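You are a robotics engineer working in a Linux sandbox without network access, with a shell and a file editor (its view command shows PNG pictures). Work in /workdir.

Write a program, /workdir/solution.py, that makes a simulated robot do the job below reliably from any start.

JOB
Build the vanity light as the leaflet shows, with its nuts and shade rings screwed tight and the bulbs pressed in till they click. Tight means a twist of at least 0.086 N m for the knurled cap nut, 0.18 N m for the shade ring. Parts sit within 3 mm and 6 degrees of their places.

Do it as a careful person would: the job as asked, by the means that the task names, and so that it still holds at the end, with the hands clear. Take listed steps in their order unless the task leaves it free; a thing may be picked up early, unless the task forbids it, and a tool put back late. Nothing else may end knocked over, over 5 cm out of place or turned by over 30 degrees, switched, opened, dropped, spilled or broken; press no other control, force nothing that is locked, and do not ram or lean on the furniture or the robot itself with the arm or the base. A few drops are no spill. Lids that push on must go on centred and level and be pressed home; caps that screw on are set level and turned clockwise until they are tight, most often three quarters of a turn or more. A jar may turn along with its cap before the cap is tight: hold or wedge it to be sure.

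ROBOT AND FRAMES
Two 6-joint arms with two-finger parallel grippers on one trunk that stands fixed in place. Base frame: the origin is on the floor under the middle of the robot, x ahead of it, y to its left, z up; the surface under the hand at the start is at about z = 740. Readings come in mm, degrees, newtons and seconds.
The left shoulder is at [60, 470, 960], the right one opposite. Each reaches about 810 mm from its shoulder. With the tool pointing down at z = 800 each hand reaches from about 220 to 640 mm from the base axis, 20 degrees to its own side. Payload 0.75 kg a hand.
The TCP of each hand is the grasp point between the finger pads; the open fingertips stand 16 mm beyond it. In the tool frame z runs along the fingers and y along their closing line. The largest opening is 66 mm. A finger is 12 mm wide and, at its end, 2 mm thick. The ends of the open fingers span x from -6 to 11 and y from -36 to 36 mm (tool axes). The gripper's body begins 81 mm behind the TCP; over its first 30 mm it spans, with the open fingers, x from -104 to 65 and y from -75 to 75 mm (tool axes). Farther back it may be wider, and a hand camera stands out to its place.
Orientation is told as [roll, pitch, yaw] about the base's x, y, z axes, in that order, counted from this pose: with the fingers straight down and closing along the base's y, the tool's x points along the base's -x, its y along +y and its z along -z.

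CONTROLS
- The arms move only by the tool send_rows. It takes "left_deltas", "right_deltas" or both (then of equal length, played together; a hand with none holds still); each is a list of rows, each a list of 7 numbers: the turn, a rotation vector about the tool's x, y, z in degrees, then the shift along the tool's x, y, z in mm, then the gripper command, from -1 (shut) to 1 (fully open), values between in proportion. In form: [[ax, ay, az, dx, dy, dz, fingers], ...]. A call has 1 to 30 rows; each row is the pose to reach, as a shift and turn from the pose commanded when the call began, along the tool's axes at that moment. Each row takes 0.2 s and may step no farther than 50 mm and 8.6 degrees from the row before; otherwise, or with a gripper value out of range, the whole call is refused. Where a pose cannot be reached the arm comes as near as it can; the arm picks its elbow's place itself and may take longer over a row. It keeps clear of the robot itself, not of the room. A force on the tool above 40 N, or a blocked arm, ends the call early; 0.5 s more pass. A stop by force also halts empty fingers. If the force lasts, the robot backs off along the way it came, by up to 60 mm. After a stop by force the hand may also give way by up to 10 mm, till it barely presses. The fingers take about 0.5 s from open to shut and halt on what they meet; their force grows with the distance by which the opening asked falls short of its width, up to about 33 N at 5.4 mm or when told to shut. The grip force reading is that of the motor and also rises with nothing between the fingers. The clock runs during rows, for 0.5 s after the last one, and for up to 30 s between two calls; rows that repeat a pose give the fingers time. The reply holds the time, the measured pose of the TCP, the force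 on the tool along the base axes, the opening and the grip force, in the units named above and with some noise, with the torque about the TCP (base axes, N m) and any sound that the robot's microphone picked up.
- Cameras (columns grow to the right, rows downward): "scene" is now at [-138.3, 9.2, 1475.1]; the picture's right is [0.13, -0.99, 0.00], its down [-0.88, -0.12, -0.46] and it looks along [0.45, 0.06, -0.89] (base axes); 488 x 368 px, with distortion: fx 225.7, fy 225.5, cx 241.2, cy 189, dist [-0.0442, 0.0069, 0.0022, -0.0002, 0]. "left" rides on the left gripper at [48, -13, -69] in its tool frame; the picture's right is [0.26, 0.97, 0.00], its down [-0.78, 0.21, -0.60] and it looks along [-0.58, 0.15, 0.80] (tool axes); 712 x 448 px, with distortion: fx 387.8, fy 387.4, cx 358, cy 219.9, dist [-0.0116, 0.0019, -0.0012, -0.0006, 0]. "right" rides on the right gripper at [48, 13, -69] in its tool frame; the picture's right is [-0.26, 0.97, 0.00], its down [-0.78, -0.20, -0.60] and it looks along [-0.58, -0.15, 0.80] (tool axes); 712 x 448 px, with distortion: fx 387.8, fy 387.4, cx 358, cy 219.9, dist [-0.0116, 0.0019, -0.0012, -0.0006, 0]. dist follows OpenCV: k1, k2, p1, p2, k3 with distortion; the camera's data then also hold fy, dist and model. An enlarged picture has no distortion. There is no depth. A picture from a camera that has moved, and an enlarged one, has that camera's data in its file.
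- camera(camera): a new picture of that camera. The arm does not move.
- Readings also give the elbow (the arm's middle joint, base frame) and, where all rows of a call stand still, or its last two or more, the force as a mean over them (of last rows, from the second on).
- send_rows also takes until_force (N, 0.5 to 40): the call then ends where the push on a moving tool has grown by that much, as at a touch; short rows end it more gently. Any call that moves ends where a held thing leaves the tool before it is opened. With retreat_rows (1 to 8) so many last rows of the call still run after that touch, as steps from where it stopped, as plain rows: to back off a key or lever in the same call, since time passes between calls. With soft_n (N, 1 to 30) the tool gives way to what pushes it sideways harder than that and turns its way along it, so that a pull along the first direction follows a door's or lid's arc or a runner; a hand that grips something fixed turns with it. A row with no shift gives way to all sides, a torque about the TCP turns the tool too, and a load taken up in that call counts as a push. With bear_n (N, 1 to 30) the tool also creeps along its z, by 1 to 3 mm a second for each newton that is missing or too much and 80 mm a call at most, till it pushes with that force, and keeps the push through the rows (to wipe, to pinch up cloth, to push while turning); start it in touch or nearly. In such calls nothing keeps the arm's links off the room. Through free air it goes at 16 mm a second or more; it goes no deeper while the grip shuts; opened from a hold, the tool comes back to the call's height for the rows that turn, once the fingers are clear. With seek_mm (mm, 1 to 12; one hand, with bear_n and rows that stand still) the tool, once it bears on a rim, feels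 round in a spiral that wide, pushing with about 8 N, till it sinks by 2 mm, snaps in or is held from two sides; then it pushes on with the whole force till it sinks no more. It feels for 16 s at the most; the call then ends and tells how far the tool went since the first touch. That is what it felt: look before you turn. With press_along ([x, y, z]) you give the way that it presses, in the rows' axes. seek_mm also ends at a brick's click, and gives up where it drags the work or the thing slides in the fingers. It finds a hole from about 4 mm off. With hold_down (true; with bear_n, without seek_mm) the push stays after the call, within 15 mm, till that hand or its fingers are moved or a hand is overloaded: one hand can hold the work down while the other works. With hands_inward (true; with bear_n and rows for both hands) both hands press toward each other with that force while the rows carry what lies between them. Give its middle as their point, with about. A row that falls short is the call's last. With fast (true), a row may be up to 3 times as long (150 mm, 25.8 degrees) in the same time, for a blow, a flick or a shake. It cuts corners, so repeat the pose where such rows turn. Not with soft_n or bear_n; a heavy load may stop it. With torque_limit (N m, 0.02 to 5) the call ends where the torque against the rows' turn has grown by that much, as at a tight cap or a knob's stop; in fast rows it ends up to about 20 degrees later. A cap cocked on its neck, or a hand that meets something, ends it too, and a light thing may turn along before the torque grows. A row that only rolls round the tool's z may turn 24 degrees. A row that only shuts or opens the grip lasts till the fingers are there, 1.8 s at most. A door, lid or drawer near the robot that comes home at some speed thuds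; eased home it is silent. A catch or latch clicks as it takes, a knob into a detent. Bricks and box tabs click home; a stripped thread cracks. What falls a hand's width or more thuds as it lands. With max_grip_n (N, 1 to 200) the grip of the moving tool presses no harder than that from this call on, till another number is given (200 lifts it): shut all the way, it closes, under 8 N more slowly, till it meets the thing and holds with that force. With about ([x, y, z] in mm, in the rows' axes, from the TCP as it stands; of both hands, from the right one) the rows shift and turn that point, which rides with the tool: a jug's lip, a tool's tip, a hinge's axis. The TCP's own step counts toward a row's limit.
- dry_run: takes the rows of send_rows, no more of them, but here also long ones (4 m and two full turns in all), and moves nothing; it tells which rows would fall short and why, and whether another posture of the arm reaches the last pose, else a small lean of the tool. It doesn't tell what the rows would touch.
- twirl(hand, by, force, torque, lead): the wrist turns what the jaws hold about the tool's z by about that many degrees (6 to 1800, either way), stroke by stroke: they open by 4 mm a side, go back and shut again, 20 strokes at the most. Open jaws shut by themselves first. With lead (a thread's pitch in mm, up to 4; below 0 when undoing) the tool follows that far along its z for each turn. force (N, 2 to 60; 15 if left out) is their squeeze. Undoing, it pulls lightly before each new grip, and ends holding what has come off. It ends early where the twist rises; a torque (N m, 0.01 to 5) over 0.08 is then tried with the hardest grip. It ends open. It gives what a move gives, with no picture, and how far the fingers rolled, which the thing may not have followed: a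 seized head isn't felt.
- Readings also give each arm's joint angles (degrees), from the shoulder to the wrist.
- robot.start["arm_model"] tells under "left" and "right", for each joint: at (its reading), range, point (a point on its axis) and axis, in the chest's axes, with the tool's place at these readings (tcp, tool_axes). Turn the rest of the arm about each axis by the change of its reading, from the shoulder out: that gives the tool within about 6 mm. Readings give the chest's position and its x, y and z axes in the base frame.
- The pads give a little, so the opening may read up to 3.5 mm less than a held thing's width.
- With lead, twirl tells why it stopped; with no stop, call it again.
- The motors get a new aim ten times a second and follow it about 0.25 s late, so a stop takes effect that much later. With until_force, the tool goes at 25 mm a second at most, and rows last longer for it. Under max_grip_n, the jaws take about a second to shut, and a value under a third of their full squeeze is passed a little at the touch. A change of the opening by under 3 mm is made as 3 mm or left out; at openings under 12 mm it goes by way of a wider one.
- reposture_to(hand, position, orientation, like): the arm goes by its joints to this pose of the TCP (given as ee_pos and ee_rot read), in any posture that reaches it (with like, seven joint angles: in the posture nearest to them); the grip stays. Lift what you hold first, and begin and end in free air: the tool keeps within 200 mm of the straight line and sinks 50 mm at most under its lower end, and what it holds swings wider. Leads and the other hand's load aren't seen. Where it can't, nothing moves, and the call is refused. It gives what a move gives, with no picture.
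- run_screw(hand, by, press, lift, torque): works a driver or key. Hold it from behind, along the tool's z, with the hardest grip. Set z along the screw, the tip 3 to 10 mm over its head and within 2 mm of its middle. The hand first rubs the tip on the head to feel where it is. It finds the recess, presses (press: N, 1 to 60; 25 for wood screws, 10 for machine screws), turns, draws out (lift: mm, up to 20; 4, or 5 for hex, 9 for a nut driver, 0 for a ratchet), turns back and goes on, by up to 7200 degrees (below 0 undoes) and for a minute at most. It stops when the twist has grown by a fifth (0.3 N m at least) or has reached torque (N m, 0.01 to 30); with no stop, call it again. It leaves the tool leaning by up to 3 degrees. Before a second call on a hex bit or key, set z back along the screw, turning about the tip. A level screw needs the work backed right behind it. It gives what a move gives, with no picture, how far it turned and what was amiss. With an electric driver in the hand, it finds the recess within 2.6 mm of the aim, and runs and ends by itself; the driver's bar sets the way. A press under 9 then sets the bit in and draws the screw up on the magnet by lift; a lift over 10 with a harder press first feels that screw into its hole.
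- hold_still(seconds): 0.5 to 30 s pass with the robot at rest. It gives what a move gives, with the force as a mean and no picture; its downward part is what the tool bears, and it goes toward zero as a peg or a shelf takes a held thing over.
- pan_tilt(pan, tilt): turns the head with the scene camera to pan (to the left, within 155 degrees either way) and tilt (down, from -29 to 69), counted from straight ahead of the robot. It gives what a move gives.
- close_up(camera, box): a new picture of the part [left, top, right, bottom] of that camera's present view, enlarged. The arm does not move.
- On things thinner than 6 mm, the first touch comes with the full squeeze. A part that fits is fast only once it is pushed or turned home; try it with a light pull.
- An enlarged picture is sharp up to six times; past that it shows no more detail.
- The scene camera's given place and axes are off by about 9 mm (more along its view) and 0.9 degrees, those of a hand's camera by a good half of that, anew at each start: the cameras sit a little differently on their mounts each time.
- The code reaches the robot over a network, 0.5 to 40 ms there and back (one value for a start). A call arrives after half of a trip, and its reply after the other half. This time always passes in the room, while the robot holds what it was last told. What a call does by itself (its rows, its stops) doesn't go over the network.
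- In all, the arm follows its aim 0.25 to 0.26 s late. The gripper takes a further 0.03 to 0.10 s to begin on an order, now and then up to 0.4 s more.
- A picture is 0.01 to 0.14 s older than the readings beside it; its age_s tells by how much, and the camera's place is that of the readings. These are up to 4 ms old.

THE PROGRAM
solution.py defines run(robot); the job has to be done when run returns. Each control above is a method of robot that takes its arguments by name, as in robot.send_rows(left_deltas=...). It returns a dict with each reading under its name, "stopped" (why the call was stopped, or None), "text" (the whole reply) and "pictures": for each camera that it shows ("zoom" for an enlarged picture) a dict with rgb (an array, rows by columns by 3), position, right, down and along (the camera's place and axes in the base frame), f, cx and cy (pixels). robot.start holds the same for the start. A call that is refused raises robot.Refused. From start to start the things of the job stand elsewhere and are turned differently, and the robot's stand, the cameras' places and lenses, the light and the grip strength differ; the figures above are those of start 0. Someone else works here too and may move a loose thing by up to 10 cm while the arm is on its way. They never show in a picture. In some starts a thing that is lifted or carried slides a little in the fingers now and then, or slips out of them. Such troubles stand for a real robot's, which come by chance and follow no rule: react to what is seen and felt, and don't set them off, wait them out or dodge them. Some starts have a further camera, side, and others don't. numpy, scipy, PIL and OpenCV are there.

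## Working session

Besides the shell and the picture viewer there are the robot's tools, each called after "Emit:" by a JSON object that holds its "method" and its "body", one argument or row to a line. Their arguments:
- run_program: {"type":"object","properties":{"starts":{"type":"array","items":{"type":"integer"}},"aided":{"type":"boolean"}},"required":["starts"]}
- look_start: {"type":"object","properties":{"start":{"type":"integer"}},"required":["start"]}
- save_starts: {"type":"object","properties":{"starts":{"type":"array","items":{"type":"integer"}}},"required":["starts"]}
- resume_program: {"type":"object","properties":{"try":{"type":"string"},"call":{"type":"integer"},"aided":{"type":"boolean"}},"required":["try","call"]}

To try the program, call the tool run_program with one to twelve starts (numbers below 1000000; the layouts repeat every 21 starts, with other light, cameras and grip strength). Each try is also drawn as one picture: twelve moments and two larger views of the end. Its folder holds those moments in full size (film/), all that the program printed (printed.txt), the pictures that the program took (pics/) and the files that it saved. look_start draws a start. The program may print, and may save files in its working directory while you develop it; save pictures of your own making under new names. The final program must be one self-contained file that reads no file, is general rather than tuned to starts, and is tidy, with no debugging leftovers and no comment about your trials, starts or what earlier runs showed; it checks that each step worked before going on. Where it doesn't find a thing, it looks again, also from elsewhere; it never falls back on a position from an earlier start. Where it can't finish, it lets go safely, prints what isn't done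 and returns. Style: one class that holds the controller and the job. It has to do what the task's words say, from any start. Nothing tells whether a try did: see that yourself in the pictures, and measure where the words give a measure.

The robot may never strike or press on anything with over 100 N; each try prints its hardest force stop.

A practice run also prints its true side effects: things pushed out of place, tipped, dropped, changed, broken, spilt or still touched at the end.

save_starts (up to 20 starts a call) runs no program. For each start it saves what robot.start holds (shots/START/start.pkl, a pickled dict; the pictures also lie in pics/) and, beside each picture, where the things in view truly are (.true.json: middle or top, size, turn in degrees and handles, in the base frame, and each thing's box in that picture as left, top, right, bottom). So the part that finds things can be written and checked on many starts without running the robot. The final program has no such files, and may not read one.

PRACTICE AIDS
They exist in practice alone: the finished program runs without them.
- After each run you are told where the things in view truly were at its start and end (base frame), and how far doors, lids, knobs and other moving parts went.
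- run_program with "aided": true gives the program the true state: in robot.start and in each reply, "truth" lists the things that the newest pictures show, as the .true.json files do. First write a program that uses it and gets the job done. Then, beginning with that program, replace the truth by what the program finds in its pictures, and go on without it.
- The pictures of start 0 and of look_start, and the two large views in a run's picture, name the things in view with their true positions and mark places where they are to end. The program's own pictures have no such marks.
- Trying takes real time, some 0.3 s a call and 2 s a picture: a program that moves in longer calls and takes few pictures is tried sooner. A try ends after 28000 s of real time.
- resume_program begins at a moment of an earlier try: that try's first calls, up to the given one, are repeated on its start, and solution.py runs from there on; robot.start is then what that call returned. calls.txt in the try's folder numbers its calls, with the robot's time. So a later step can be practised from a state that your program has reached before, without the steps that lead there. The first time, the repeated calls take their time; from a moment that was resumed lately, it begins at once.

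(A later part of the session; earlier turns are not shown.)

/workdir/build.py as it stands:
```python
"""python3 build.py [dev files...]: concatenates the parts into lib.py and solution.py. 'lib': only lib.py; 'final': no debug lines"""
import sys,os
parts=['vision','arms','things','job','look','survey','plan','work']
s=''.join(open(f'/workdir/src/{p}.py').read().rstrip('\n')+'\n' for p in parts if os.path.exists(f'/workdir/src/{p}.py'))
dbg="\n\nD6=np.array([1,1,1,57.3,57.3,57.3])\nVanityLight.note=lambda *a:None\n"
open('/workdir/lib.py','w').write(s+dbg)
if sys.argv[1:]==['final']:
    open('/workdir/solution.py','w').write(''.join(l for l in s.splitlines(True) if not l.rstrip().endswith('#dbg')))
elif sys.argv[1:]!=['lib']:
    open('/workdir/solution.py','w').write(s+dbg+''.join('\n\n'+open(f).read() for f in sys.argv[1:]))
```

```bash
cd /workdir && cat src/things.py src/job.py
```

```text
# ---------------------------------------------------------------- the things (each from the middle of its foot)

def arc(radius, height, middle, first, count):
    return [(radius * math.cos(a), middle + height * math.sin(a)) for a in np.radians(np.linspace(first, 90, count))]


def tube(outer, inner, height):
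    return lathe([(inner, 0), (outer, 0), (outer, height), (inner, height)], [0, 1, 2, 3], [1])


TABLE, MAT = 740.0, 749.0
SOCKETS, STUDS = (-140.0, 0.0, 140.0), (-70.0, 70.0)
SOCKET_TOP, STUD_TOP, BAR_TOP = 80.0, 49.5, 38.0
SOCKET = lathe([(0, 33.8), (16, 33.8), (16, 78), (14.2, 80), (11.8, 80), (10.4, 78.4), (10.4, 68.2), (0, 68.2)], [1, 2, 5, 6], [1])
STUD = lathe([(0, 33.8), (2.4, 33.8), (2.4, 48.5), (0, 48.5)], [2], [1])
WOOD, PLATE = block(447.3, 98.5, 0, 15.5), block(398, 46.4, 15.5, 33.8)
FIXTURE = ([(WOOD, pose()), (PLATE, pose())] + [(SOCKET, pose([0, y, 0])) for y in SOCKETS]
           + [(STUD, pose([0, y, 0])) for y in STUDS])
GLOBE = 51.6
SHAPES = {
    "bar": block(410, 56, 0, 22, holes=[(y, 17.0) for y in SOCKETS] + [(y, 3.6) for y in STUDS]),
    "nut": lathe([(0, 0), (8.85, 0)] + arc(8.85, 6.5, 13.5, 0, 8), [1, 2], range(1, 9)),
    "cup": lathe([(16.5, 0), (23, 0), (26.9, 6), (26.9, 17.5), (16.5, 17.5)], [0, 2, 3, 4], [2]),
    "gasket": lathe([(16.7, 0), (25.1, 0), (25.1, 4), (16.7, 4)], [1, 2, 3], [1]),
    "shade": lathe([(17, 0), (30, 0), (42, 6), (51.7, 14), (58.8, 24), (61.4, 33.8), (58.5, 33.8), (55.8, 24), (48.2, 15),
                    (39, 8), (29, 4.4), (17, 4.4)], [0, 5, 11], [2, 3, 4]),
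    "ring": tube(22.7, 17.6, 19.6),
    "bulb": lathe([(0, 0), (8.5, 0), (10, 1.5), (10, 12), (13.5, 12), (13.7, 23.7)] + arc(22.5, 22.5, GLOBE, -46.5, 15),
                  [1, 4, 6], [2, 4, 5], [(GLOBE, 22.5)]),
}
BALL = lathe(arc(22.5, 22.5, GLOBE, -90, 13), [], [], [(GLOBE, 22.5)])
STAND = tube(17.5, 11.5, 14)
PEG = lathe([(0, 0), (20.5, 0), (20.5, 8), (15.3, 8), (15.3, 14), (0, 14)], [], [])


def skin(shape, step):
    """Points on a shape's surface, or for a box on its top and bottom."""
    if shape.kind == "block":
        low, high = shape.lines.min((0, 1)), shape.lines.max((0, 1))
        return np.concatenate([box_points((low[0], high[0]), (low[1], high[1]), (z, z), step) for z in (low[2], high[2])])
    profile = np.concatenate([np.linspace(p, p + d, math.ceil(np.linalg.norm(d) / step), endpoint=False)
                              for p, d in zip(shape.P, shape.D)])
    return np.concatenate([circle(r, step)[0] * r + UP * z for r, z in profile])


def across(height, pitches, pad=(3.0, FINGERTIP), cost=0.0):
    """Grips across a round part. The point pad (x, z) of the fingers comes to lie at that height of its axis;
    a pitch above zero leans the tool so that its camera is on top."""
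    return [Record(T=pose(UP * height, spins(1, math.radians(pitch)) @ DOWN) @ pose([-pad[0], 0, -pad[1]]), cost=cost)
            for pitch in pitches]


def by_rim(depth, pitches):
    """Grips across a flat ring, with the lowest corner of the fingertips that far below its foot."""
    shifts = np.clip(0.1 * np.array(pitches), -2, 2)
    return [across((5 - abs(shift)) * math.sin(math.radians(abs(pitch))) - depth, [pitch], (4.2 - shift, FINGERTIP))[0]
            for pitch, shift in zip(pitches, shifts)]


def by_wall(radius, height, lean, cost, pitch=0):
    """Grips on a wall that leans outward, with the camera to either side."""
    R, height = spins(1, math.radians(pitch)) @ DOWN, height + 5 * math.sin(math.radians(abs(pitch)))
    return [Record(T=pose([radius, 0, height], spins(1, math.radians(lean)) @ spins(2, side * math.pi / 2) @ R)
                   @ pose([-4, 0, -FINGERTIP]), cost=cost) for side in (1, -1)]


def holds(opening, gaps, grips, squashes=False):
    """Gives grips the fingers' gap on the way to the part, and its range on it."""
    return [Record(opening=opening, gaps=gaps, squashes=squashes, **vars(grip)) for grip in grips]


def regrip(grip, T):
    return Record(**{**vars(grip), "T": T})


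PITCHES = (0, 10, -10, 20, -20, 28, -28, 35, -35, 42, -42, 48, -48)
FLAT = (80, -80, 90, -90, 100, -100, 110, -110, 120, -120, 130, -130)
STEEP = (53, -53, 58, -58, 62, -62, 66, -66, 70, -70)
# In the leaflet's order. posts: where along the fixture the parts go. entry, caught, rest, seat: the heights of a
# part's foot where it meets its post, below which it is safely on it, where it is let go, and where it ends.
# top: the height at which it is pushed home. tilt: how far it is tipped as it is put on.
KINDS = {
    "bar": Record(posts=(0.0,), entry=59.5, caught=45.0, rest=16.0, seat=16.0, top=BAR_TOP, tilt=0,
                  grips=holds(66, (50, 60), [Record(T=pose(UP * 22, spins(2, math.pi / 2) @ DOWN), cost=0.0)])),
    "nut": Record(posts=STUDS, entry=STUD_TOP, caught=45.2, rest=43.0, seat=BAR_TOP, top=None, tilt=0,
                  grips=holds(32, (12, 21.5), across(5, PITCHES) + across(10, PITCHES, cost=1.5) + across(7, STEEP + FLAT, (3, 13), 1.0))),
    "cup": Record(posts=SOCKETS, entry=SOCKET_TOP, caught=67.0, rest=BAR_TOP, seat=BAR_TOP, top=55.5, tilt=0,
                  grips=holds(66, (44, 57), across(9, PITCHES) + across(9, STEEP, cost=1.0))),
    "gasket": Record(posts=SOCKETS, entry=SOCKET_TOP + 3, caught=82.0, rest=78.5, seat=55.5, top=None, tilt=-12,
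                     grips=holds(20, (4, 11), [grip for pitch in (0, 10, -10, 20, -20, 28, -28) for grip in by_wall(20.9, -3, 0, 0.0, pitch)])),
    "shade": Record(posts=SOCKETS, entry=SOCKET_TOP, caught=68.0, rest=59.5, seat=59.5, top=64.0, tilt=0,
                    grips=holds(20, (1, 8), by_wall(57.3, 23.7, 18, 0.0) + by_wall(55.2, 21.0, 30, 2.0) + by_wall(55.2, 22.0, 42, 6.0))),
    "ring": Record(posts=SOCKETS, entry=SOCKET_TOP, caught=75.5, rest=71.0, seat=64.0, top=None, tilt=0,
                   grips=holds(59, (38, 49), across(8, PITCHES) + across(12, PITCHES[5:] + STEEP, cost=1.5))),
    "bulb": Record(posts=SOCKETS, entry=SOCKET_TOP, caught=76.0, rest=71.0, seat=68.2, top=None, tilt=0,
                   grips=holds(58, (38, 48.5), across(GLOBE, (0, -10, -20, -30, -37, -44, -51, -58, -65, -77, -90, -102, -114), (3, 8))
                               + across(GLOBE, (30, 40, 50, 60), (3, 8), 6.0))),
}
# A gasket stays round only when it is held by its wall, for which a peg or socket in it leaves no room.
RIM_GRIPS = holds(63, (15, 52), by_rim(4.0, PITCHES), squashes=True)
# grip: the usual and the greatest height of the fingertips above the foot. turns: about how many degrees it takes
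# to the seat, with a grip of squeeze N. stop: the growth of the torque that ends a stroke there. tight: the reading
# that proves the part tight, with the wrist's friction and a margin (N m), which is neared by step degrees.
THREADS = {"nut": Record(grip=(5.0, 11.0), opening=28, width=16.9, turns=2240, squeeze=15, stop=0.08, tight=0.18, step=5.0),
           "ring": Record(grip=(6.0, 15.0), opening=55, width=44.1, turns=1100, squeeze=10, stop=0.14, tight=0.3, step=2.5)}
# The ranges of lightness and yellowness that colour_of() gives for each kind.
COLOURS = {"bar": ((-0.6, 0.6), (0.1, 0.7)), "nut": ((-0.75, -0.05), (0, 0.85)), "cup": ((-0.7, 0.45), (0, 0.78)),
           "gasket": ((-1.4, -0.25), (-0.1, 0.65)), "shade": ((0, 0.8), (-0.1, 0.35)), "ring": ((-0.8, 0.3), (0.7, 1.9)),
           "bulb": ((-0.25, 0.7), (0, 0.5))}
# The mat and what is fixed on it, from the fixture's place at the start. The leaflet stands behind the mat.
MAT_SIDES, LEAFLET_SIDES, TABLE_SIDES = ((-160, 180), (-475, 475)), ((252, 420), (-222, 222)), ((-205, 330), (-700, 700))
TRUNK_SIDES, TRUNK_TOP = ((100, 176), (-260, 260)), 880.0
BESIDE_MAT = ((-110, 130), (525, 590))
ON_MAT = [(STAND, pose([x, 440, 0])) for x in (-75, 10, 95)] + [(PEG, pose([130, y, 0])) for y in (45, 125, 205)]
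MAP_CORNER, MAP_SIZE, CELL = np.array([100, -800]), (420, 950), 2.0
SHADES_ON = [Record(kind="shade", T=pose([0, y, KINDS["shade"].seat]), slot=True) for y in SOCKETS]
STAND_OFF, RELAY_COST, EASE = 60.0, 8.0, math.radians(0.27)
TILES = ((0, 0, 364, 229), (348, 0, 712, 229), (174, 200, 538, 429))


def cells(X):
    """The cells of the height map that points lie over."""
    return tuple(np.clip(((X[..., k] - MAP_CORNER[k]) / CELL).astype(int), 0, MAP_SIZE[k] - 1) for k in (0, 1))


def overlap(heights, poses, points):
    """For each pose, how deep the lowest of the points that it carries lies in a height map."""
    X = points @ np.swapaxes(poses[..., :3, :3], -1, -2) + poses[..., None, :3, 3]
    return (heights[cells(X)] - X[..., 2]).max(-1)


def inside(X, sides, margin=0.0):
    (x0, x1), (y0, y1) = sides
    return (X[..., 0] > x0 - margin) & (X[..., 0] < x1 + margin) & (X[..., 1] > y0 - margin) & (X[..., 1] < y1 + margin)


def lying(kind, place, heading):
    """The pose of a nut, or of a bulb, that lies on its side over a place with its top toward heading."""
    shape, over = SHAPES[kind], BALL if kind == "bulb" else SHAPES[kind]
    R = spins(2, heading) @ spins(1, math.radians(77 if kind == "bulb" else 90))
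    low = (shape.P[:, 1] * R[2, 2] - shape.P[:, 0] * abs(R[2, 0])).min()
    return pose(place - R @ over.middle * [1, 1, 0] - UP * low, R)


def lean_of(T):
    """How far a tool's pose leans from pointing straight down, in degrees."""
    return degrees_between(T[:3, 2], -UP)


def tipped(kind, grip):
    """A part's pose over its resting one when it is let go. It may tip a little, so that the hand leans less."""
    tilt = math.radians(np.clip(lean_of(grip.T) - 35, 0, 25))
    return pose(UP * SHAPES[kind].size * math.sin(tilt), turn(unit(np.cross(grip.T[:3, 2], -UP)) * tilt))


def colour_of(view, shape, T, screens):
    """A solid's lightness against what is round it, its yellowness, and the lightness of what is round it
    against the bright parts of the picture, all as logarithms."""
    eye = view.T[:3, 3]
    X = carry(T, skin(shape, shape.size / 5))
    X = X + 0.8 * unit(eye - X)
    around = carry(T, shape.middle) + circle(shape.size, 3)[0] @ view.T[:3, :3].T * (1.15 * shape.size + 4)
    colours = []
    for points, solids in ((X, [(shape, T)] + screens), (around, view.screens)):
        uv = project(view, points)
        keep = (uv > 0).all(1) & (uv < view.size - 1).all(1)
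        for solid, P in solids:
            keep[keep] = ~hides(solid, carry(inverse(P), points[keep]), carry(inverse(P), eye))
        colours.append(np.median(sample(view.image, uv[keep]) if keep.any() else view.image[::8, ::8].reshape(-1, 3), 0))
    own, ground = colours
    return np.array([own[1] - ground[1], own[0] - own[2], ground[1] - np.percentile(view.image[::8, ::8, 1], 85)])


class Hitch(Exception):
    """A step went wrong and has to be tried again."""


class VanityLight:
    """Builds the vanity light. Poses are in the base frame, as the calibrated arms know it."""

    def __init__(self, robot):
        self.robot = robot
        self.arms = [self.new_arm("left", 1), self.new_arm("right", -1)]
        self.clicks = 0
        self.take_readings(robot.start)
        self.fixture = self.mat = None
        self.doubt = np.diag(np.r_[ARM_SPREAD, ARM_SPREAD, np.zeros(6)] ** 2)
        self.doubt[36:, 36:] = np.kron(np.ones((2, 2)), np.diag([100, 100, 0.3]) ** 2)
        self.parts, self.phantoms, self.last_seen = [], [], {}
        self.survey_lines = itertools.cycle([(235, 1100), (290, 1060), (250, 1020)])
        self.slots = [Record(kind=kind, y=y, part=None, done=False, clicks=0) for kind in KINDS for y in KINDS[kind].posts]

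    # ------------------------------------------------------------ where the arms are

    def new_arm(self, name, side):
        start = self.robot.start
        shoulder = np.array(start["arm_model"][name]["point"][1]) + np.round(start["chest position"])
        arm = Record(name=name, side=side, shoulder=shoulder, error=np.zeros(18), mount=camera_mount(side),
                     lead=np.zeros((2, 6)), way=np.ones(6, int), aim=None, sure=False, opening=OPENING,
                     held=None, parked=False)
        view = view_of(start["pictures"][name])
        arm.lens = Record(f=view.f, c=view.c, dist=view.dist, size=view.size)
        return arm

    @staticmethod
    def told_pose(arm, reply):
        R = Rotation.from_euler("xyz", reply[arm.name + "_ee_rot"], degrees=True).as_matrix()
        return pose(reply[arm.name + "_ee_pos"], R @ DOWN)

    def take_readings(self, reply):
        self.reply = reply
        self.clicks += bool(re.search("heard:.*(snap|click)", reply["text"]))
        for arm in self.arms:
            arm.q = backward(shifted(self.told_pose(arm, reply), -arm.shoulder))[0]
            arm.gap = reply[arm.name + "_finger_gap"]
            if reply["stopped"]:
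                arm.aim, arm.sure = arm.q, False
            elif arm.aim is None or re.search(arm.name + " (hand out of reach|tool went since)", reply["text"]):
                arm.aim, arm.sure = arm.q + self.lead(arm, arm.q), False

    def take_bearings(self):
        """After a refused call it is not known where the arms were told to go."""
        for arm in self.arms:
            arm.aim = None
        self.take_readings(self.robot.hold_still(seconds=0.5))

    @staticmethod
    def tool(arm, q=None):
        """The pose of the fingers at the joint readings q (one set or many), or at the present ones."""
        e = arm.error
        return pose(arm.shoulder + e[6:9], turn(e[9:12])) @ forward((arm.q if q is None else q) + e[:6]) @ moved(pose(), e[12:])

    @staticmethod
    def joints(arm, T):
        """The inverse of tool(), with the wrist's distance from the shoulder."""
        e = arm.error
        q, distance = backward(inverse(pose(arm.shoulder + e[6:9], turn(e[9:12]))) @ T @ inverse(moved(pose(), e[12:])))
        return q - e[:6], distance

    def sighting_model(self, view):
        """How the fixture, as a view shows it, moves with the unknowns (both arms' errors, the fixture's and
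        the mat's place), and the scatter that they do not explain."""
        arm, p = view.arm, view.tool[:3, 3]
        first, out = 18 * (arm.side < 0), lever(self.fixture[:3, 3] - p)
        J = np.zeros((6, 42))
        J[:, first:first + 18] = out @ np.hstack([jacobian(view.q + arm.error[:6]), lever(p - arm.shoulder),
                                                  np.kron(np.eye(2), view.tool[:3, :3])])
        J[[0, 1, 5], [36, 37, 38]] = -1
        return J, out @ spread_of([0.35, 0.35, 0.7], 0.15) @ out.T

    def unsettle_fixture(self, shift, degrees):
        """The fixture stands loose; after a touch its place is less sure."""
        self.doubt[36:39, 36:39] += np.diag([shift, shift, math.radians(degrees)]) ** 2

    def calibrate(self, view, fit):
        """An iterated Kalman step: corrects the arm's errors and the fixture's place by a fit of the fixture."""
        seen, total, blur = inverse(view.tool) @ fit.T, np.zeros(42), 2 * np.linalg.inv(fit.information + 1e-6 * np.eye(6))
        self.doubt[:36, :36] += np.diag(np.kron([view.arm.side > 0, view.arm.side < 0], 0.03 * ARM_SPREAD) ** 2)
        J, scatter = self.sighting_model(view)
        miss = difference(self.fixture, fit.T)
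        surprise = miss @ np.linalg.solve(J @ self.doubt @ J.T + scatter + blur, miss)
        if surprise > 25:
            self.unsettle_fixture(max(5.0, np.linalg.norm(miss[:2])), max(1.0, abs(math.degrees(miss[5]))))
        told = difference(fit.T @ inverse(self.fixture) @ view.tool, view.tool) * D6  #dbg
        for _ in range(3):
            J, scatter = self.sighting_model(view)
            gain = self.doubt @ J.T @ np.linalg.inv(J @ self.doubt @ J.T + scatter + blur)
            step = gain @ (difference(self.fixture, view.tool @ seen) + J @ total) - total
            total += step
            for k, arm in enumerate(self.arms):
                arm.error = arm.error + step[18 * k:18 * k + 18]
            self.fixture = moved(self.fixture, np.r_[step[36:38], 0, 0, 0, step[38]])
            self.placed(view)
        was, self.mat = self.mat, moved(self.mat, np.r_[total[39:41], 0, 0, 0, total[41]])
        for part in self.parts:
            part.T = part.T if part.slot else self.mat @ inverse(was) @ part.T
        self.doubt -= gain @ J @ self.doubt
        self.doubt = (self.doubt + self.doubt.T) / 2
        self.note('    calib %.2f n%d chi %.0f' % (fit.score, fit.count, surprise), told, 'fixture', total[36:39] * [1, 1, 57.3])  #dbg

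    # ------------------------------------------------------------ moving

    def lead(self, arm, q):
        """How far the joints' commands must lead them, going the way that they last went."""
        return (friction(q) + arm.lead)[arm.way, range(6)]

    def jump(self, arm, T):
        """Goes to T by the joints. From then on the commanded pose is known, which rows count from."""
        q = self.joints(arm, T)[0]
        arm.way = (q > arm.q).astype(int)
        arm.aim, arm.sure = q + self.lead(arm, q), True
        aim = shifted(forward(arm.aim), arm.shoulder)
        angles = Rotation.from_matrix(aim[:3, :3] @ DOWN).as_euler("xyz", degrees=True)
        self.take_readings(self.robot.reposture_to(hand=arm.name, position=aim[:3, 3].tolist(), orientation=angles.tolist()))
        if not self.reply["stopped"]:
            self.take_readings(self.robot.hold_still(seconds=0.5))
        self.feel_loads()

    def rows_for(self, arm, path):
        """Rows that carry the soft joints along a path of (joint readings, opening) in spite of their friction."""
        back, last, rows = inverse(forward(arm.aim)), arm.q, []
        arm.asked = np.zeros(6, bool)
        for q, opening in path:
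            if q is not None:
                go = abs(q - last) > np.where((q > last) == arm.way, 0.3, 1) * LEAST_STEP
                arm.way = np.where(go, q > last, arm.way)
                arm.aim = np.where(go, q + self.lead(arm, q), arm.aim)
                arm.asked |= go
                last = np.where(go, q, last)
            T, arm.opening = back @ forward(arm.aim), arm.opening if opening is None else opening
            rows.append(np.r_[np.degrees(rotvec(T)), T[:3, 3], 2 * arm.opening / OPENING - 1])
        return rows

    def follow(self, *moves, free=True, **options):
        """Plays paths, given as pairs of arm and path, together. A move through free air must run to its end,
        and teaches the joints' friction."""
        length = max(len(path) for _, path in moves)
        for first in range(0, length, 30):
            rows = {arm.name + "_deltas": np.array(self.rows_for(arm, (path + [(None, None)] * length)[first:min(first + 30, length)]))
                    for arm, path in moves}
            pace = {"fast": True} if any(map(too_long, rows.values())) else {}
            self.take_readings(self.robot.send_rows(**{k: v.tolist() for k, v in rows.items()}, **pace, **options))
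            self.feel_loads()
            if self.reply["stopped"] or "out of reach" in self.reply["text"]:
                if free:
                    raise Hitch("a move was cut short: " + (self.reply["stopped"] or "out of reach"))
                return
        for arm, _ in moves if free else ():
            surprise = arm.aim - arm.q - self.lead(arm, arm.q)
            arm.sure = arm.sure and (abs(surprise * arm.asked) < LOST).all()
            if not arm.sure: self.note('    UNSURE', np.degrees(surprise))  #dbg
            if arm.sure and self.joints(arm, self.tool(arm))[1] < 550:
                arm.lead[arm.way, range(6)] += 0.15 * np.clip(surprise, -0.006, 0.006) * arm.asked

    def holds_load(self, arm):
        return arm.gap > arm.held.grip.gaps[0] and self.reply[arm.name + "_grasp_force"] > 4

    def feel_loads(self):
        for arm in self.arms:
            if arm.held and not self.holds_load(arm):
                part = arm.held.part
                self.take_readings(self.robot.hold_still(seconds=1.0))
                if self.holds_load(arm):
                    raise Hitch(f"the {part.kind} slid in the fingers")
                part.T, arm.held = self.pose_of(part), None
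                self.forget(part)
                raise Hitch(f"the {part.kind} slipped out of the fingers")

    def paced(self, arm, joints, pace=1.0, ease=True):
        """A path of evenly paced rows along a chain of joint readings, easing out at its end."""
        T = self.tool(arm, joints)
        turns = Rotation.from_matrix(np.swapaxes(T[:-1, :3, :3], 1, 2) @ T[1:, :3, :3]).magnitude()
        times = np.max([np.linalg.norm(np.diff(T[:, :3, 3], axis=0), axis=1) / 60, turns / 0.33,
                        abs(np.diff(joints, axis=0)).max(1) / 0.4], 0) / pace
        times = np.r_[0, np.cumsum(times + 1e-6)]
        end = times[-1] - ease * min(0.2, 0.3 * times[-1])
        at = np.r_[np.linspace(0, end, math.ceil(end) + 1)[1:], [times[-1]] * ease]
        return [(q, None) for q in np.transpose([np.interp(at, times, angles) for angles in joints.T])]

    def straight(self, arm, *poses, pace=1.0, ease=True):
        """A path in straight lines through poses. A first row takes up the joints' slack, so that the tool
        sets out the right way."""
        poses = [self.tool(arm)] + list(poses)
        chain = [moved(a, difference(b, a) * t) for a, b in zip(poses, poses[1:]) for t in (0.25, 0.5, 0.75, 1)]
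        joints = self.joints(arm, np.array(poses[:1] + chain))[0]
        slack = np.clip(joints[1] - arm.q, -1.1 * LEAST_STEP, 1.1 * LEAST_STEP)
        turns_back = (slack[1] > 0) != arm.way[1]
        return [(arm.q + slack, None)] * int(turns_back) + self.paced(arm, joints, pace, ease)

    def go(self, arm, *poses, pace=1.0, **options):
        self.follow((arm, self.straight(arm, *poses, pace=pace)), **options)

    def grip(self, arm, opening, **options):
        self.follow((arm, [(None, opening)]), **options)

    def relax(self, arm, opening, **options):
        """Commands each joint to the middle of its friction, where it neither creeps nor pushes, and sets the grip."""
        aim = arm.q + (friction(arm.q) + arm.lead).mean(0)
        T = inverse(forward(arm.aim)) @ forward(aim)
        rows = [[*np.degrees(rotvec(T)), *T[:3, 3], 2 * gap / OPENING - 1] for gap in (arm.opening, opening)]
        arm.aim, arm.opening = aim, opening
        self.take_readings(self.robot.send_rows(**{arm.name + "_deltas": np.array(rows).tolist()}, **options))

    def raised(self, arm, T, height):
        """The joints for T raised by that much, and drawn in if it would be out of reach."""
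        wrist = T[:3, 3] - HAND * T[:3, 2] + UP * height - arm.shoulder
        shift = UP * height - unit(wrist) * max(np.linalg.norm(wrist) - 585, 0) * (height > 0)
        return np.clip(self.joints(arm, shifted(T, shift))[0], *LIMITS) if height else self.joints(arm, T)[0]

    def fly(self, arm, T, opening=None):
        """Goes to T in an arc that keeps the hand and its load clear of everything."""
        for other in self.arms:
            if other is not arm and not other.parked:
                other.parked = arm.parked = True
                self.fly(other, self.parking(other))
                other.parked = True
        arm.parked = False
        points = np.r_[BODY, finger_points(max(arm.gap, opening or 0))]
        if arm.held:
            points = np.r_[points, carry(arm.held.T, skin(SHAPES[arm.held.part.kind], 14))]
        ground, heights = np.maximum(self.relief(self.standing()).wide, MAT + 15), (0, 30, 60, 100, 160)
        ups, downs = ([self.raised(arm, P, height) for height in heights] for P in (self.tool(arm), T))
        ways = self.tool(arm, np.linspace(np.array(ups)[:, None], np.array(downs)[None], 18))
        want = np.maximum(overlap(ground, ways, points) + 25, 0)
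        cost = want.max(0) + want.mean(0) + 0.04 * np.add.outer(heights, heights)
        up, down = np.unravel_index(np.argmin(cost), cost.shape)
        stops = [arm.q, ups[up], downs[down], downs[0]]
        legs = self.paced(arm, np.concatenate([np.linspace(a, b, 6) for a, b in zip(stops, stops[1:])]))
        path = [(q, opening) for q, _ in legs]
        if not arm.sure:
            self.follow((arm, path[:-1] or [(None, opening)]))
            self.jump(arm, T)
        else:
            self.follow((arm, path))

    @staticmethod
    def parking(arm):
        return pose(arm.shoulder + [290, 0, 20], DOWN)

    def wrist_step(self, arm, point, shift, along=np.zeros(6)):
        """The step of the joints that shifts a point of the tool's frame that far in the level. The wrist makes it,
        while the other joints step by along."""
        J = (lever(self.tool(arm)[:3, :3] @ point) @ jacobian(arm.q + arm.error[:6]))[:2]
        step = np.array(along)
        step[3:] = np.linalg.solve(J[:, 3:].T @ J[:, 3:] + 400 * np.eye(3), J[:, 3:].T @ (shift[:2] - J @ along))
        return step

    def settle(self, arm, goal, point, within, tries=3):
        """Brings a point of the tool's frame to where it lies at the pose goal, most exactly in the level.
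        The wrist does the fine part."""
        for attempt in range(tries + 1):
            T = self.tool(arm)
            miss = difference(goal @ pose(point), T @ pose(point))
            off = np.linalg.norm(miss[:2])
            self.note('    settle', miss * D6)  #dbg
            miss[2] *= not -2.5 < miss[2] < 4.5
            if np.linalg.norm(miss[:3]) > (25 if attempt < tries else 7):
                arm.sure = False
                raise Hitch("the hand did not get to its place")
            if off < within * (1 + 0.15 * attempt) and not miss[2] or attempt == tries:
                return
            J = lever(T[:3, :3] @ point) @ jacobian(arm.q + arm.error[:6])
            weight = 1 / np.array([0.1, 0.1, 1.3, 0.012, 0.012, 0.012])
            for joints in ([3, 4], [0, 4], [3, 4, 5], [0, 3, 4, 5], [0, 1, 3, 4, 5], [0, 2, 3, 4, 5], [0, 1, 2, 3, 4, 5]):
                step = np.zeros(6)
                step[joints] = np.linalg.lstsq(weight[:, None] * J[:, joints], weight * miss, rcond=None)[0]
                if np.linalg.norm(weight * (miss - J @ step)) < 1.8:
                    break
            self.follow((arm, [(arm.q + np.clip(step, -0.06, 0.06), None)]))
```

```bash
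cd /workdir && cat d1.py harness.py && python3 build.py g7.py harness.py && python3 -c "import solution"
```

```text
NAMES={'bar':'cover bar','nut':'cap nut','cup':'socket cup','gasket':'gasket','shade':'dish','ring':'shade ring','bulb':'bulb'}
class Dev(VanityLight):
    def told(self,arm,T):
        q,d=self.joints(arm,T); return 'lean %.0f d %.0f q456 %s'%(degrees_between(T[:3,2],-UP),d,np.degrees(q[3:]).round())
    def advance(self,kind):
        self.robot.keep(); super().advance(kind)
    def true(self,kind,T):
        c=carry(T,SHAPES[kind].middle); L=[t for t in self.robot.__dict__.get('truth',[]) if NAMES[kind] in t['name']]
        if L:
            t=min(L,key=lambda t:np.linalg.norm(c-t['centre'])); self.note('      TRUE',t['centre'],'tilt',t['tilt'],'est-true',(c-t['centre']).round(1))
    def sight_post(self,view,slot):
        fit=super().sight_post(view,slot); self.true(slot.kind,fit.T); return fit
    def forget(self,part):
        self.note('FORGET',part.kind,self.pose_of(part)[:3,3]); self.true(part.kind,self.pose_of(part)); super().forget(part)
    def main(self): self.work()
import os, pickle, time, traceback
class Logged:
    """dev only: logs all calls (pictures without pixels: they lie in pics/)"""
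    def __init__(self, robot):
        self.r=robot; self.start=robot.start; self.Refused=robot.Refused; self.log=[]; self.job=None; self.notes=open('notes.txt','w'); self.t=robot.start.get('time_s',0); self.n=0; self.t0=time.time()
    def strip(self,r): return {**r,'pictures':{c:{a:b for a,b in p.items() if a!='rgb'} for c,p in r['pictures'].items()}}
    def note(self,*a): print(f'[{self.n} {self.t:.1f}]',*a,file=self.notes,flush=True)
    def __getattr__(self,n):
        f=getattr(self.r,n)
        def call(**k):
            try: r=f(**k)
            except self.Refused as e: self.note('REFUSED',n,e); raise
            self.t=r.get('time_s',self.t); self.n+=1
            st={a.name:dict(aim=None if a.aim is None else a.aim.copy(),way=a.way.copy(),lead=a.lead.copy(),asked=getattr(a,'asked',None),before=a.q.copy()) for a in self.job.arms} if self.job else None
            self.log.append((n,k,self.strip(r),st))
            if r.get('truth'): self.truth=r['truth']
            if r['stopped']: self.note('STOPPED',n,r['stopped'])
            for line in r['text'].split('\n'):
                if n not in('camera','close_up') and not line.startswith(('time_s','left_','right_','chest','head pan','left joints','right joints','stops so far','stopped in')) and line.strip(): self.note('   >',n,line[:400])
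            return r
        return call
    def save(self): pickle.dump((self.strip(self.start),self.log),open('log.pkl','wb')); self.note('real seconds',round(time.time()-self.t0))
    def keep(self):
        pickle.dump({k:v for k,v in vars(self.job).items() if k not in('robot','note','reply','survey_lines')},open(f'state_{self.n}.pkl','wb')); self.note('KEPT',self.n)
def run(robot):
    np.set_printoptions(precision=2,suppress=True,linewidth=200)
    r=Logged(robot)
    if 'RESUME' in globals():
        job=Dev.__new__(Dev); job.robot=r; r.n=RESUME[1]
        if os.path.exists(f'/workdir/runs/{RESUME[0]}/state_{r.n}.pkl'):
            vars(job).update(pickle.load(open(f'/workdir/runs/{RESUME[0]}/state_{r.n}.pkl','rb'))); job.reply=robot.start
    else: job=Dev(r)
    r.job=job; job.note=r.note
    try: job.main()
    except Exception:
        r.note(traceback.format_exc()); print(traceback.format_exc()[-300:])
    finally: r.save()
```

Emit:
{"method": "run_program", "body": {
  "starts": [39,40,42,43,44,45,46,48],
  "aided": true
}}

```text
start 39: the program ran to its end; ended at 161 s after 150 calls; force stops 1, the hardest at 40 N; side effects: none; picture: runs/022_start39/film.png
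truly, at the start (base frame, mm): lamp cover bar middle [332.0, 110.0, 760.0], turned -85.0 degrees; socket cup middle [313.0, -313.0, 758.0], turned 78.0 degrees; shade gasket middle [573.0, 355.0, 759.0], turned 90.0 degrees; frosted dish shade middle [370.0, 475.0, 766.0], turned 90.0 degrees; socket cup middle [291.0, -225.0, 758.0], turned -32.0 degrees; shade gasket middle [573.0, 275.0, 759.0], turned 90.0 degrees; frosted dish shade middle [540.0, 475.0, 766.0], turned 90.0 degrees; socket cup middle [396.0, -215.0, 758.0], turned 135.0 degrees; shade gasket middle [573.0, 195.0, 759.0], turned 90.0 degrees; frosted dish shade middle [588.0, -259.0, 766.0], turned -159.0 degrees; knurled cap nut middle [458.0, -208.0, 759.0], turned 109.0 degrees; knurled cap nut middle [515.0, -87.0, 759.0], turned 95.0 degrees; shade ring middle [603.0, 93.0, 759.0], turned 155.0 degrees; push-in bulb middle [659.0, 412.0, 759.0], turned -74.0 degrees; push-in bulb middle [486.0, 716.0, 759.0], turned -91.0 degrees; shade ring middle [617.0, -57.0, 759.0], turned 95.0 degrees
truly, at the end (base frame, mm): lamp cover bar middle [319.0, 111.0, 760.0], turned -83.0 degrees; socket cup middle [313.0, -312.0, 758.0], turned 80.0 degrees; frosted dish shade middle [346.0, 477.0, 766.0], turned 92.0 degrees; socket cup middle [288.0, -225.0, 758.0], turned -30.0 degrees; frosted dish shade middle [515.0, 483.0, 766.0], turned 92.0 degrees; socket cup middle [393.0, -212.0, 758.0], turned 137.0 degrees; shade gasket middle [432.0, 15.0, 785.0], turned 10.0 degrees; frosted dish shade middle [586.0, -249.0, 766.0], turned -157.0 degrees; knurled cap nut middle [454.0, -203.0, 759.0], turned 110.0 degrees; knurled cap nut middle [507.0, -80.0, 759.0], turned 96.0 degrees; shade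 ring middle [590.0, 103.0, 759.0], turned 157.0 degrees; push-in bulb middle [659.0, 412.0, 759.0], turned -74.0 degrees; shade ring middle [518.0, 84.0, 759.0], turned 100.0 degrees; push-in bulb middle [486.0, 716.0, 759.0], turned -91.0 degrees; shade ring middle [608.0, -47.0, 759.0], turned 97.0 degrees; push-in bulb middle [445.0, 752.0, 759.0], turned 11.0 degrees

start 40: the program ran to its end; ended at 237 s after 213 calls; force stops 8, the hardest at 40 N; side effects: none; picture: runs/022_start40/film.png
truly, at the start (base frame, mm): lamp cover bar middle [303.0, 235.0, 760.0], turned -87.0 degrees; socket cup middle [330.0, -284.0, 755.0], turned 8.0 degrees; shade gasket middle [573.0, 405.0, 759.0], turned 90.0 degrees; frosted dish shade middle [370.0, 525.0, 766.0], turned 90.0 degrees; socket cup middle [322.0, -91.0, 758.0], turned 79.0 degrees; shade gasket middle [573.0, 325.0, 759.0], turned 90.0 degrees; frosted dish shade middle [655.0, 544.0, 762.0], turned 161.0 degrees; socket cup middle [420.0, -90.0, 758.0], turned 90.0 degrees; shade gasket middle [573.0, 245.0, 759.0], turned 90.0 degrees; frosted dish shade middle [545.0, -135.0, 766.0], turned 90.0 degrees; knurled cap nut middle [442.0, -143.0, 759.0], turned 72.0 degrees; knurled cap nut middle [657.0, -99.0, 750.0], turned -115.0 degrees; shade ring middle [545.0, 99.0, 759.0], turned 116.0 degrees; push-in bulb middle [499.0, 510.0, 768.0], turned 172.0 degrees; shade ring middle [633.0, -16.0, 757.0], turned 178.0 degrees; push-in bulb middle [520.0, 745.0, 759.0], turned 159.0 degrees
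truly, at the end (base frame, mm): lamp cover bar middle [236.0, 243.0, 760.0], turned -72.0 degrees; socket cup middle [371.0, -271.0, 753.0], turned -39.0 degrees; shade gasket middle [381.0, 244.0, 785.0], turned -76.0 degrees; frosted dish shade middle [237.0, 542.0, 766.0], turned 104.0 degrees; socket cup middle [336.0, -68.0, 758.0], turned 93.0 degrees; shade gasket middle [262.0, 351.0, 751.0], turned -138.0 degrees; frosted dish shade middle [607.0, 565.0, 757.0], turned 146.0 degrees; socket cup middle [430.0, -43.0, 758.0], turned 104.0 degrees; shade gasket middle [551.0, 407.0, 747.0], turned 170.0 degrees; frosted dish shade middle [562.0, -55.0, 766.0], turned 104.0 degrees; knurled cap nut middle [464.0, -89.0, 759.0], turned 87.0 degrees; knurled cap nut middle [663.0, -95.0, 750.0], turned -120.0 degrees; shade ring middle [504.0, 171.0, 759.0], turned 130.0 degrees; push-in bulb middle [355.0, 540.0, 768.0], turned -109.0 degrees; shade ring middle [643.0, 46.0, 754.0], turned 88.0 degrees; push-in bulb middle [520.0, 745.0, 759.0], turned 159.0 degrees

start 42: the program ran to its end; ended at 233 s after 218 calls; force stops 1, the hardest at 40 N; side effects: none; picture: runs/022_start42/film.png
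truly, at the start (base frame, mm): lamp cover bar middle [327.0, 150.0, 760.0], turned -90.0 degrees; socket cup middle [367.0, -339.0, 755.0], turned -167.0 degrees; shade gasket middle [573.0, 355.0, 759.0], turned 90.0 degrees; frosted dish shade middle [327.0, 523.0, 766.0], turned 80.0 degrees; socket cup middle [335.0, -161.0, 758.0], turned -98.0 degrees; shade gasket middle [573.0, 275.0, 759.0], turned 90.0 degrees; frosted dish shade middle [558.0, 509.0, 766.0], turned 7.0 degrees; socket cup middle [420.0, -140.0, 758.0], turned 90.0 degrees; shade gasket middle [573.0, 195.0, 759.0], turned 90.0 degrees; frosted dish shade middle [609.0, -197.0, 766.0], turned -52.0 degrees; knurled cap nut middle [420.0, -220.0, 759.0], turned 90.0 degrees; knurled cap nut middle [262.0, -262.0, 749.0], turned -82.0 degrees; shade ring middle [581.0, 116.0, 759.0], turned -70.0 degrees; push-in bulb middle [528.0, 709.0, 759.0], turned 59.0 degrees; shade ring middle [560.0, 13.0, 759.0], turned -124.0 degrees; push-in bulb middle [408.0, 699.0, 759.0], turned 35.0 degrees
truly, at the end (base frame, mm): lamp cover bar middle [327.0, 150.0, 760.0], turned -90.0 degrees; socket cup middle [367.0, -339.0, 755.0], turned -167.0 degrees; shade gasket middle [444.0, 149.0, 785.0], turned 125.0 degrees; frosted dish shade middle [327.0, 523.0, 766.0], turned 80.0 degrees; socket cup middle [335.0, -161.0, 758.0], turned -98.0 degrees; shade gasket middle [443.0, 290.0, 785.0], turned 123.0 degrees; frosted dish shade middle [558.0, 509.0, 766.0], turned 7.0 degrees; socket cup middle [420.0, -140.0, 758.0], turned 90.0 degrees; shade gasket middle [444.0, 10.0, 812.0], turned 93.0 degrees; frosted dish shade middle [609.0, -197.0, 766.0], turned -52.0 degrees; knurled cap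 nut middle [420.0, -220.0, 759.0], turned 90.0 degrees; knurled cap nut middle [262.0, -262.0, 749.0], turned -82.0 degrees; shade ring middle [581.0, 116.0, 759.0], turned -70.0 degrees; push-in bulb middle [528.0, 709.0, 759.0], turned 59.0 degrees; shade ring middle [560.0, 13.0, 759.0], turned -124.0 degrees; push-in bulb middle [408.0, 699.0, 759.0], turned 35.0 degrees

start 43: the program ran to its end; ended at 235 s after 206 calls; force stops 0; side effects: vl base is still touched; picture: runs/022_start43/film.png
truly, at the start (base frame, mm): lamp cover bar middle [317.0, 131.0, 760.0], turned 97.0 degrees; socket cup middle [277.0, -142.0, 756.0], turned 46.0 degrees; shade gasket middle [573.0, 355.0, 759.0], turned 90.0 degrees; frosted dish shade middle [370.0, 475.0, 766.0], turned 90.0 degrees; socket cup middle [335.0, -279.0, 758.0], turned -61.0 degrees; shade gasket middle [573.0, 275.0, 759.0], turned 90.0 degrees; frosted dish shade middle [540.0, 475.0, 766.0], turned 90.0 degrees; socket cup middle [442.0, -138.0, 758.0], turned 3.0 degrees; shade gasket middle [573.0, 195.0, 759.0], turned 90.0 degrees; frosted dish shade middle [563.0, -179.0, 766.0], turned 90.0 degrees; knurled cap nut middle [438.0, -202.0, 759.0], turned -164.0 degrees; knurled cap nut middle [376.0, -393.0, 750.0], turned 64.0 degrees; shade ring middle [588.0, 87.0, 759.0], turned -100.0 degrees; push-in bulb middle [449.0, 687.0, 759.0], turned -31.0 degrees; shade ring middle [573.0, 25.0, 759.0], turned 90.0 degrees; push-in bulb middle [565.0, 743.0, 759.0], turned 90.0 degrees
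truly, at the end (base frame, mm): lamp cover bar middle [317.0, 131.0, 760.0], turned 97.0 degrees; socket cup middle [277.0, -142.0, 756.0], turned 46.0 degrees; shade gasket middle [392.0, 124.0, 777.0], turned -178.0 degrees; frosted dish shade middle [370.0, 475.0, 766.0], turned 90.0 degrees; socket cup middle [335.0, -279.0, 758.0], turned -61.0 degrees; shade gasket middle [437.0, 286.0, 841.0], turned -44.0 degrees; frosted dish shade middle [540.0, 475.0, 766.0], turned 90.0 degrees; socket cup middle [442.0, -138.0, 758.0], turned 3.0 degrees; shade gasket middle [573.0, 195.0, 759.0], turned 90.0 degrees; frosted dish shade middle [563.0, -179.0, 766.0], turned 90.0 degrees; knurled cap nut middle [376.0, -393.0, 750.0], turned 64.0 degrees; shade ring middle [588.0, 87.0, 759.0], turned -100.0 degrees; push-in bulb middle [449.0, 687.0, 759.0], turned -31.0 degrees; shade ring middle [573.0, 25.0, 759.0], turned 90.0 degrees; push-in bulb middle [565.0, 743.0, 759.0], turned 90.0 degrees; shade ring middle [573.0, -55.0, 759.0], turned 90.0 degrees

start 44: the program ran to its end; ended at 153 s after 150 calls; force stops 0; side effects: none; picture: runs/022_start44/film.png
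truly, at the start (base frame, mm): lamp cover bar middle [327.0, 200.0, 760.0], turned -90.0 degrees; socket cup middle [303.0, -111.0, 758.0], turned -87.0 degrees; shade gasket middle [573.0, 405.0, 759.0], turned 90.0 degrees; frosted dish shade middle [333.0, 561.0, 766.0], turned 20.0 degrees; socket cup middle [339.0, -220.0, 758.0], turned -110.0 degrees; shade gasket middle [573.0, 325.0, 759.0], turned 90.0 degrees; frosted dish shade middle [523.0, 530.0, 766.0], turned -95.0 degrees; socket cup middle [440.0, -105.0, 758.0], turned -63.0 degrees; shade gasket middle [573.0, 245.0, 759.0], turned 90.0 degrees; frosted dish shade middle [602.0, -143.0, 766.0], turned -45.0 degrees; knurled cap nut middle [420.0, -170.0, 759.0], turned 90.0 degrees; knurled cap nut middle [383.0, -161.0, 759.0], turned 90.0 degrees; shade ring middle [622.0, 148.0, 759.0], turned -177.0 degrees; push-in bulb middle [333.0, 771.0, 759.0], turned 140.0 degrees; shade ring middle [557.0, 87.0, 759.0], turned 174.0 degrees; push-in bulb middle [584.0, 730.0, 759.0], turned -58.0 degrees
truly, at the end (base frame, mm): lamp cover bar middle [315.0, 201.0, 760.0], turned -89.0 degrees; socket cup middle [299.0, -111.0, 758.0], turned -85.0 degrees; shade gasket middle [430.0, 204.0, 785.0], turned 45.0 degrees; frosted dish shade middle [359.0, 519.0, 766.0], turned 24.0 degrees; socket cup middle [338.0, -219.0, 758.0], turned -108.0 degrees; shade gasket middle [434.0, 65.0, 785.0], turned -176.0 degrees; frosted dish shade middle [502.0, 536.0, 766.0], turned -93.0 degrees; socket cup middle [436.0, -101.0, 758.0], turned -61.0 degrees; shade gasket middle [426.0, 344.0, 785.0], turned 76.0 degrees; frosted dish shade middle [598.0, -135.0, 766.0], turned -44.0 degrees; knurled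 cap nut middle [417.0, -166.0, 759.0], turned 91.0 degrees; knurled cap nut middle [380.0, -158.0, 759.0], turned 91.0 degrees; shade ring middle [611.0, 157.0, 759.0], turned -175.0 degrees; push-in bulb middle [333.0, 771.0, 759.0], turned 140.0 degrees; shade ring middle [547.0, 94.0, 759.0], turned 176.0 degrees; push-in bulb middle [584.0, 730.0, 759.0], turned -58.0 degrees

start 45: the program ran to its end; ended at 230 s after 222 calls; force stops 0; side effects: vl gasket1 is still touched; picture: runs/022_start45/film.png
truly, at the start (base frame, mm): lamp cover bar middle [355.0, 103.0, 760.0], turned -93.0 degrees; socket cup middle [351.0, -173.0, 758.0], turned 36.0 degrees; shade gasket middle [623.0, 305.0, 759.0], turned 90.0 degrees; frosted dish shade middle [420.0, 425.0, 766.0], turned 90.0 degrees; socket cup middle [344.0, -296.0, 758.0], turned -10.0 degrees; shade gasket middle [623.0, 225.0, 759.0], turned 90.0 degrees; frosted dish shade middle [579.0, 440.0, 766.0], turned -15.0 degrees; socket cup middle [470.0, -190.0, 758.0], turned 90.0 degrees; shade gasket middle [623.0, 145.0, 759.0], turned 90.0 degrees; frosted dish shade middle [595.0, -235.0, 766.0], turned 90.0 degrees; knurled cap nut middle [486.0, -249.0, 759.0], turned -134.0 degrees; knurled cap nut middle [412.0, -239.0, 759.0], turned 126.0 degrees; shade ring middle [586.0, -131.0, 759.0], turned 116.0 degrees; push-in bulb middle [447.0, 618.0, 759.0], turned -52.0 degrees; shade ring middle [673.0, -129.0, 759.0], turned -139.0 degrees; push-in bulb middle [634.0, 559.0, 768.0], turned 95.0 degrees
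truly, at the end (base frame, mm): lamp cover bar middle [355.0, 103.0, 760.0], turned -93.0 degrees; socket cup middle [351.0, -173.0, 758.0], turned 36.0 degrees; shade gasket middle [492.0, 240.0, 785.0], turned 151.0 degrees; frosted dish shade middle [420.0, 425.0, 766.0], turned 90.0 degrees; socket cup middle [344.0, -296.0, 758.0], turned -11.0 degrees; shade gasket middle [643.0, 357.0, 778.0], turned 61.0 degrees; frosted dish shade middle [579.0, 440.0, 766.0], turned -15.0 degrees; socket cup middle [470.0, -190.0, 758.0], turned 90.0 degrees; shade gasket middle [623.0, 145.0, 759.0], turned 90.0 degrees; frosted dish shade middle [595.0, -235.0, 766.0], turned 90.0 degrees; knurled cap nut middle [486.0, -249.0, 759.0], turned -134.0 degrees; knurled cap nut middle [412.0, -239.0, 759.0], turned 126.0 degrees; shade ring middle [586.0, -131.0, 759.0], turned 116.0 degrees; push-in bulb middle [447.0, 618.0, 759.0], turned -52.0 degrees; shade ring middle [673.0, -129.0, 759.0], turned -139.0 degrees; push-in bulb middle [634.0, 559.0, 768.0], turned 95.0 degrees

start 46: the program ran to its end; ended at 131 s after 126 calls; force stops 0; side effects: none; picture: runs/022_start46/film.png
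truly, at the start (base frame, mm): lamp cover bar middle [327.0, 150.0, 760.0], turned -90.0 degrees; socket cup middle [366.0, -294.0, 758.0], turned -3.0 degrees; shade gasket middle [573.0, 355.0, 759.0], turned 90.0 degrees; frosted dish shade middle [356.0, 506.0, 766.0], turned 120.0 degrees; socket cup middle [294.0, -162.0, 758.0], turned 129.0 degrees; shade gasket middle [573.0, 275.0, 759.0], turned 90.0 degrees; frosted dish shade middle [540.0, 475.0, 766.0], turned 90.0 degrees; socket cup middle [420.0, -140.0, 758.0], turned 90.0 degrees; shade gasket middle [573.0, 195.0, 759.0], turned 90.0 degrees; frosted dish shade middle [602.0, -231.0, 766.0], turned -146.0 degrees; knurled cap nut middle [479.0, -206.0, 759.0], turned 109.0 degrees; knurled cap nut middle [637.0, -56.0, 749.0], turned -93.0 degrees; shade ring middle [536.0, 102.0, 759.0], turned -172.0 degrees; push-in bulb middle [416.0, 660.0, 759.0], turned 141.0 degrees; shade ring middle [570.0, 16.0, 759.0], turned 49.0 degrees; push-in bulb middle [549.0, 719.0, 759.0], turned 152.0 degrees
truly, at the end (base frame, mm): lamp cover bar middle [327.0, 150.0, 760.0], turned -90.0 degrees; socket cup middle [366.0, -294.0, 758.0], turned -3.0 degrees; shade gasket middle [443.0, 150.0, 785.0], turned 26.0 degrees; frosted dish shade middle [356.0, 506.0, 766.0], turned 120.0 degrees; socket cup middle [294.0, -162.0, 758.0], turned 129.0 degrees; shade gasket middle [443.0, 290.0, 785.0], turned 59.0 degrees; frosted dish shade middle [540.0, 475.0, 766.0], turned 90.0 degrees; socket cup middle [420.0, -140.0, 758.0], turned 90.0 degrees; shade gasket middle [442.0, 10.0, 785.0], turned 71.0 degrees; frosted dish shade middle [602.0, -231.0, 766.0], turned -146.0 degrees; knurled cap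 nut middle [479.0, -206.0, 759.0], turned 109.0 degrees; knurled cap nut middle [637.0, -56.0, 749.0], turned -93.0 degrees; shade ring middle [536.0, 102.0, 759.0], turned -172.0 degrees; push-in bulb middle [416.0, 660.0, 759.0], turned 141.0 degrees; shade ring middle [570.0, 16.0, 759.0], turned 49.0 degrees; push-in bulb middle [549.0, 719.0, 759.0], turned 152.0 degrees

start 48: the program ran to its end; ended at 233 s after 207 calls; force stops 0; side effects: none; picture: runs/022_start48/film.png
truly, at the start (base frame, mm): lamp cover bar middle [377.0, 200.0, 760.0], turned -90.0 degrees; socket cup middle [321.0, -96.0, 755.0], turned 14.0 degrees; shade gasket middle [623.0, 405.0, 759.0], turned 90.0 degrees; frosted dish shade middle [362.0, 670.0, 766.0], turned -92.0 degrees; socket cup middle [366.0, -192.0, 758.0], turned 62.0 degrees; shade gasket middle [623.0, 325.0, 759.0], turned 90.0 degrees; frosted dish shade middle [646.0, 535.0, 766.0], turned -116.0 degrees; socket cup middle [470.0, -90.0, 758.0], turned 90.0 degrees; shade gasket middle [623.0, 245.0, 759.0], turned 90.0 degrees; frosted dish shade middle [619.0, -150.0, 766.0], turned -155.0 degrees; knurled cap nut middle [494.0, -150.0, 759.0], turned -32.0 degrees; knurled cap nut middle [552.0, -268.0, 759.0], turned 173.0 degrees; shade ring middle [606.0, 150.0, 759.0], turned 79.0 degrees; push-in bulb middle [652.0, 668.0, 767.0], turned 106.0 degrees; shade ring middle [673.0, 71.0, 759.0], turned 57.0 degrees; push-in bulb middle [517.0, 725.0, 759.0], turned 25.0 degrees
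truly, at the end (base frame, mm): lamp cover bar middle [377.0, 200.0, 760.0], turned -90.0 degrees; socket cup middle [321.0, -96.0, 755.0], turned 14.0 degrees; shade gasket middle [442.0, 176.0, 767.0], turned -180.0 degrees; frosted dish shade middle [362.0, 671.0, 766.0], turned -92.0 degrees; socket cup middle [366.0, -192.0, 758.0], turned 61.0 degrees; shade gasket middle [492.0, 341.0, 785.0], turned 18.0 degrees; frosted dish shade middle [646.0, 535.0, 766.0], turned -116.0 degrees; socket cup middle [470.0, -90.0, 758.0], turned 90.0 degrees; shade gasket middle [491.0, 197.0, 823.0], turned -155.0 degrees; frosted dish shade middle [619.0, -150.0, 766.0], turned -155.0 degrees; knurled cap nut middle [494.0, -150.0, 759.0], turned -32.0 degrees; knurled cap nut middle [552.0, -268.0, 759.0], turned 173.0 degrees; shade ring middle [606.0, 150.0, 759.0], turned 79.0 degrees; shade ring middle [673.0, 71.0, 759.0], turned 57.0 degrees; push-in bulb middle [517.0, 725.0, 759.0], turned 25.0 degrees; shade ring middle [596.0, 33.0, 759.0], turned -154.0 degrees
```

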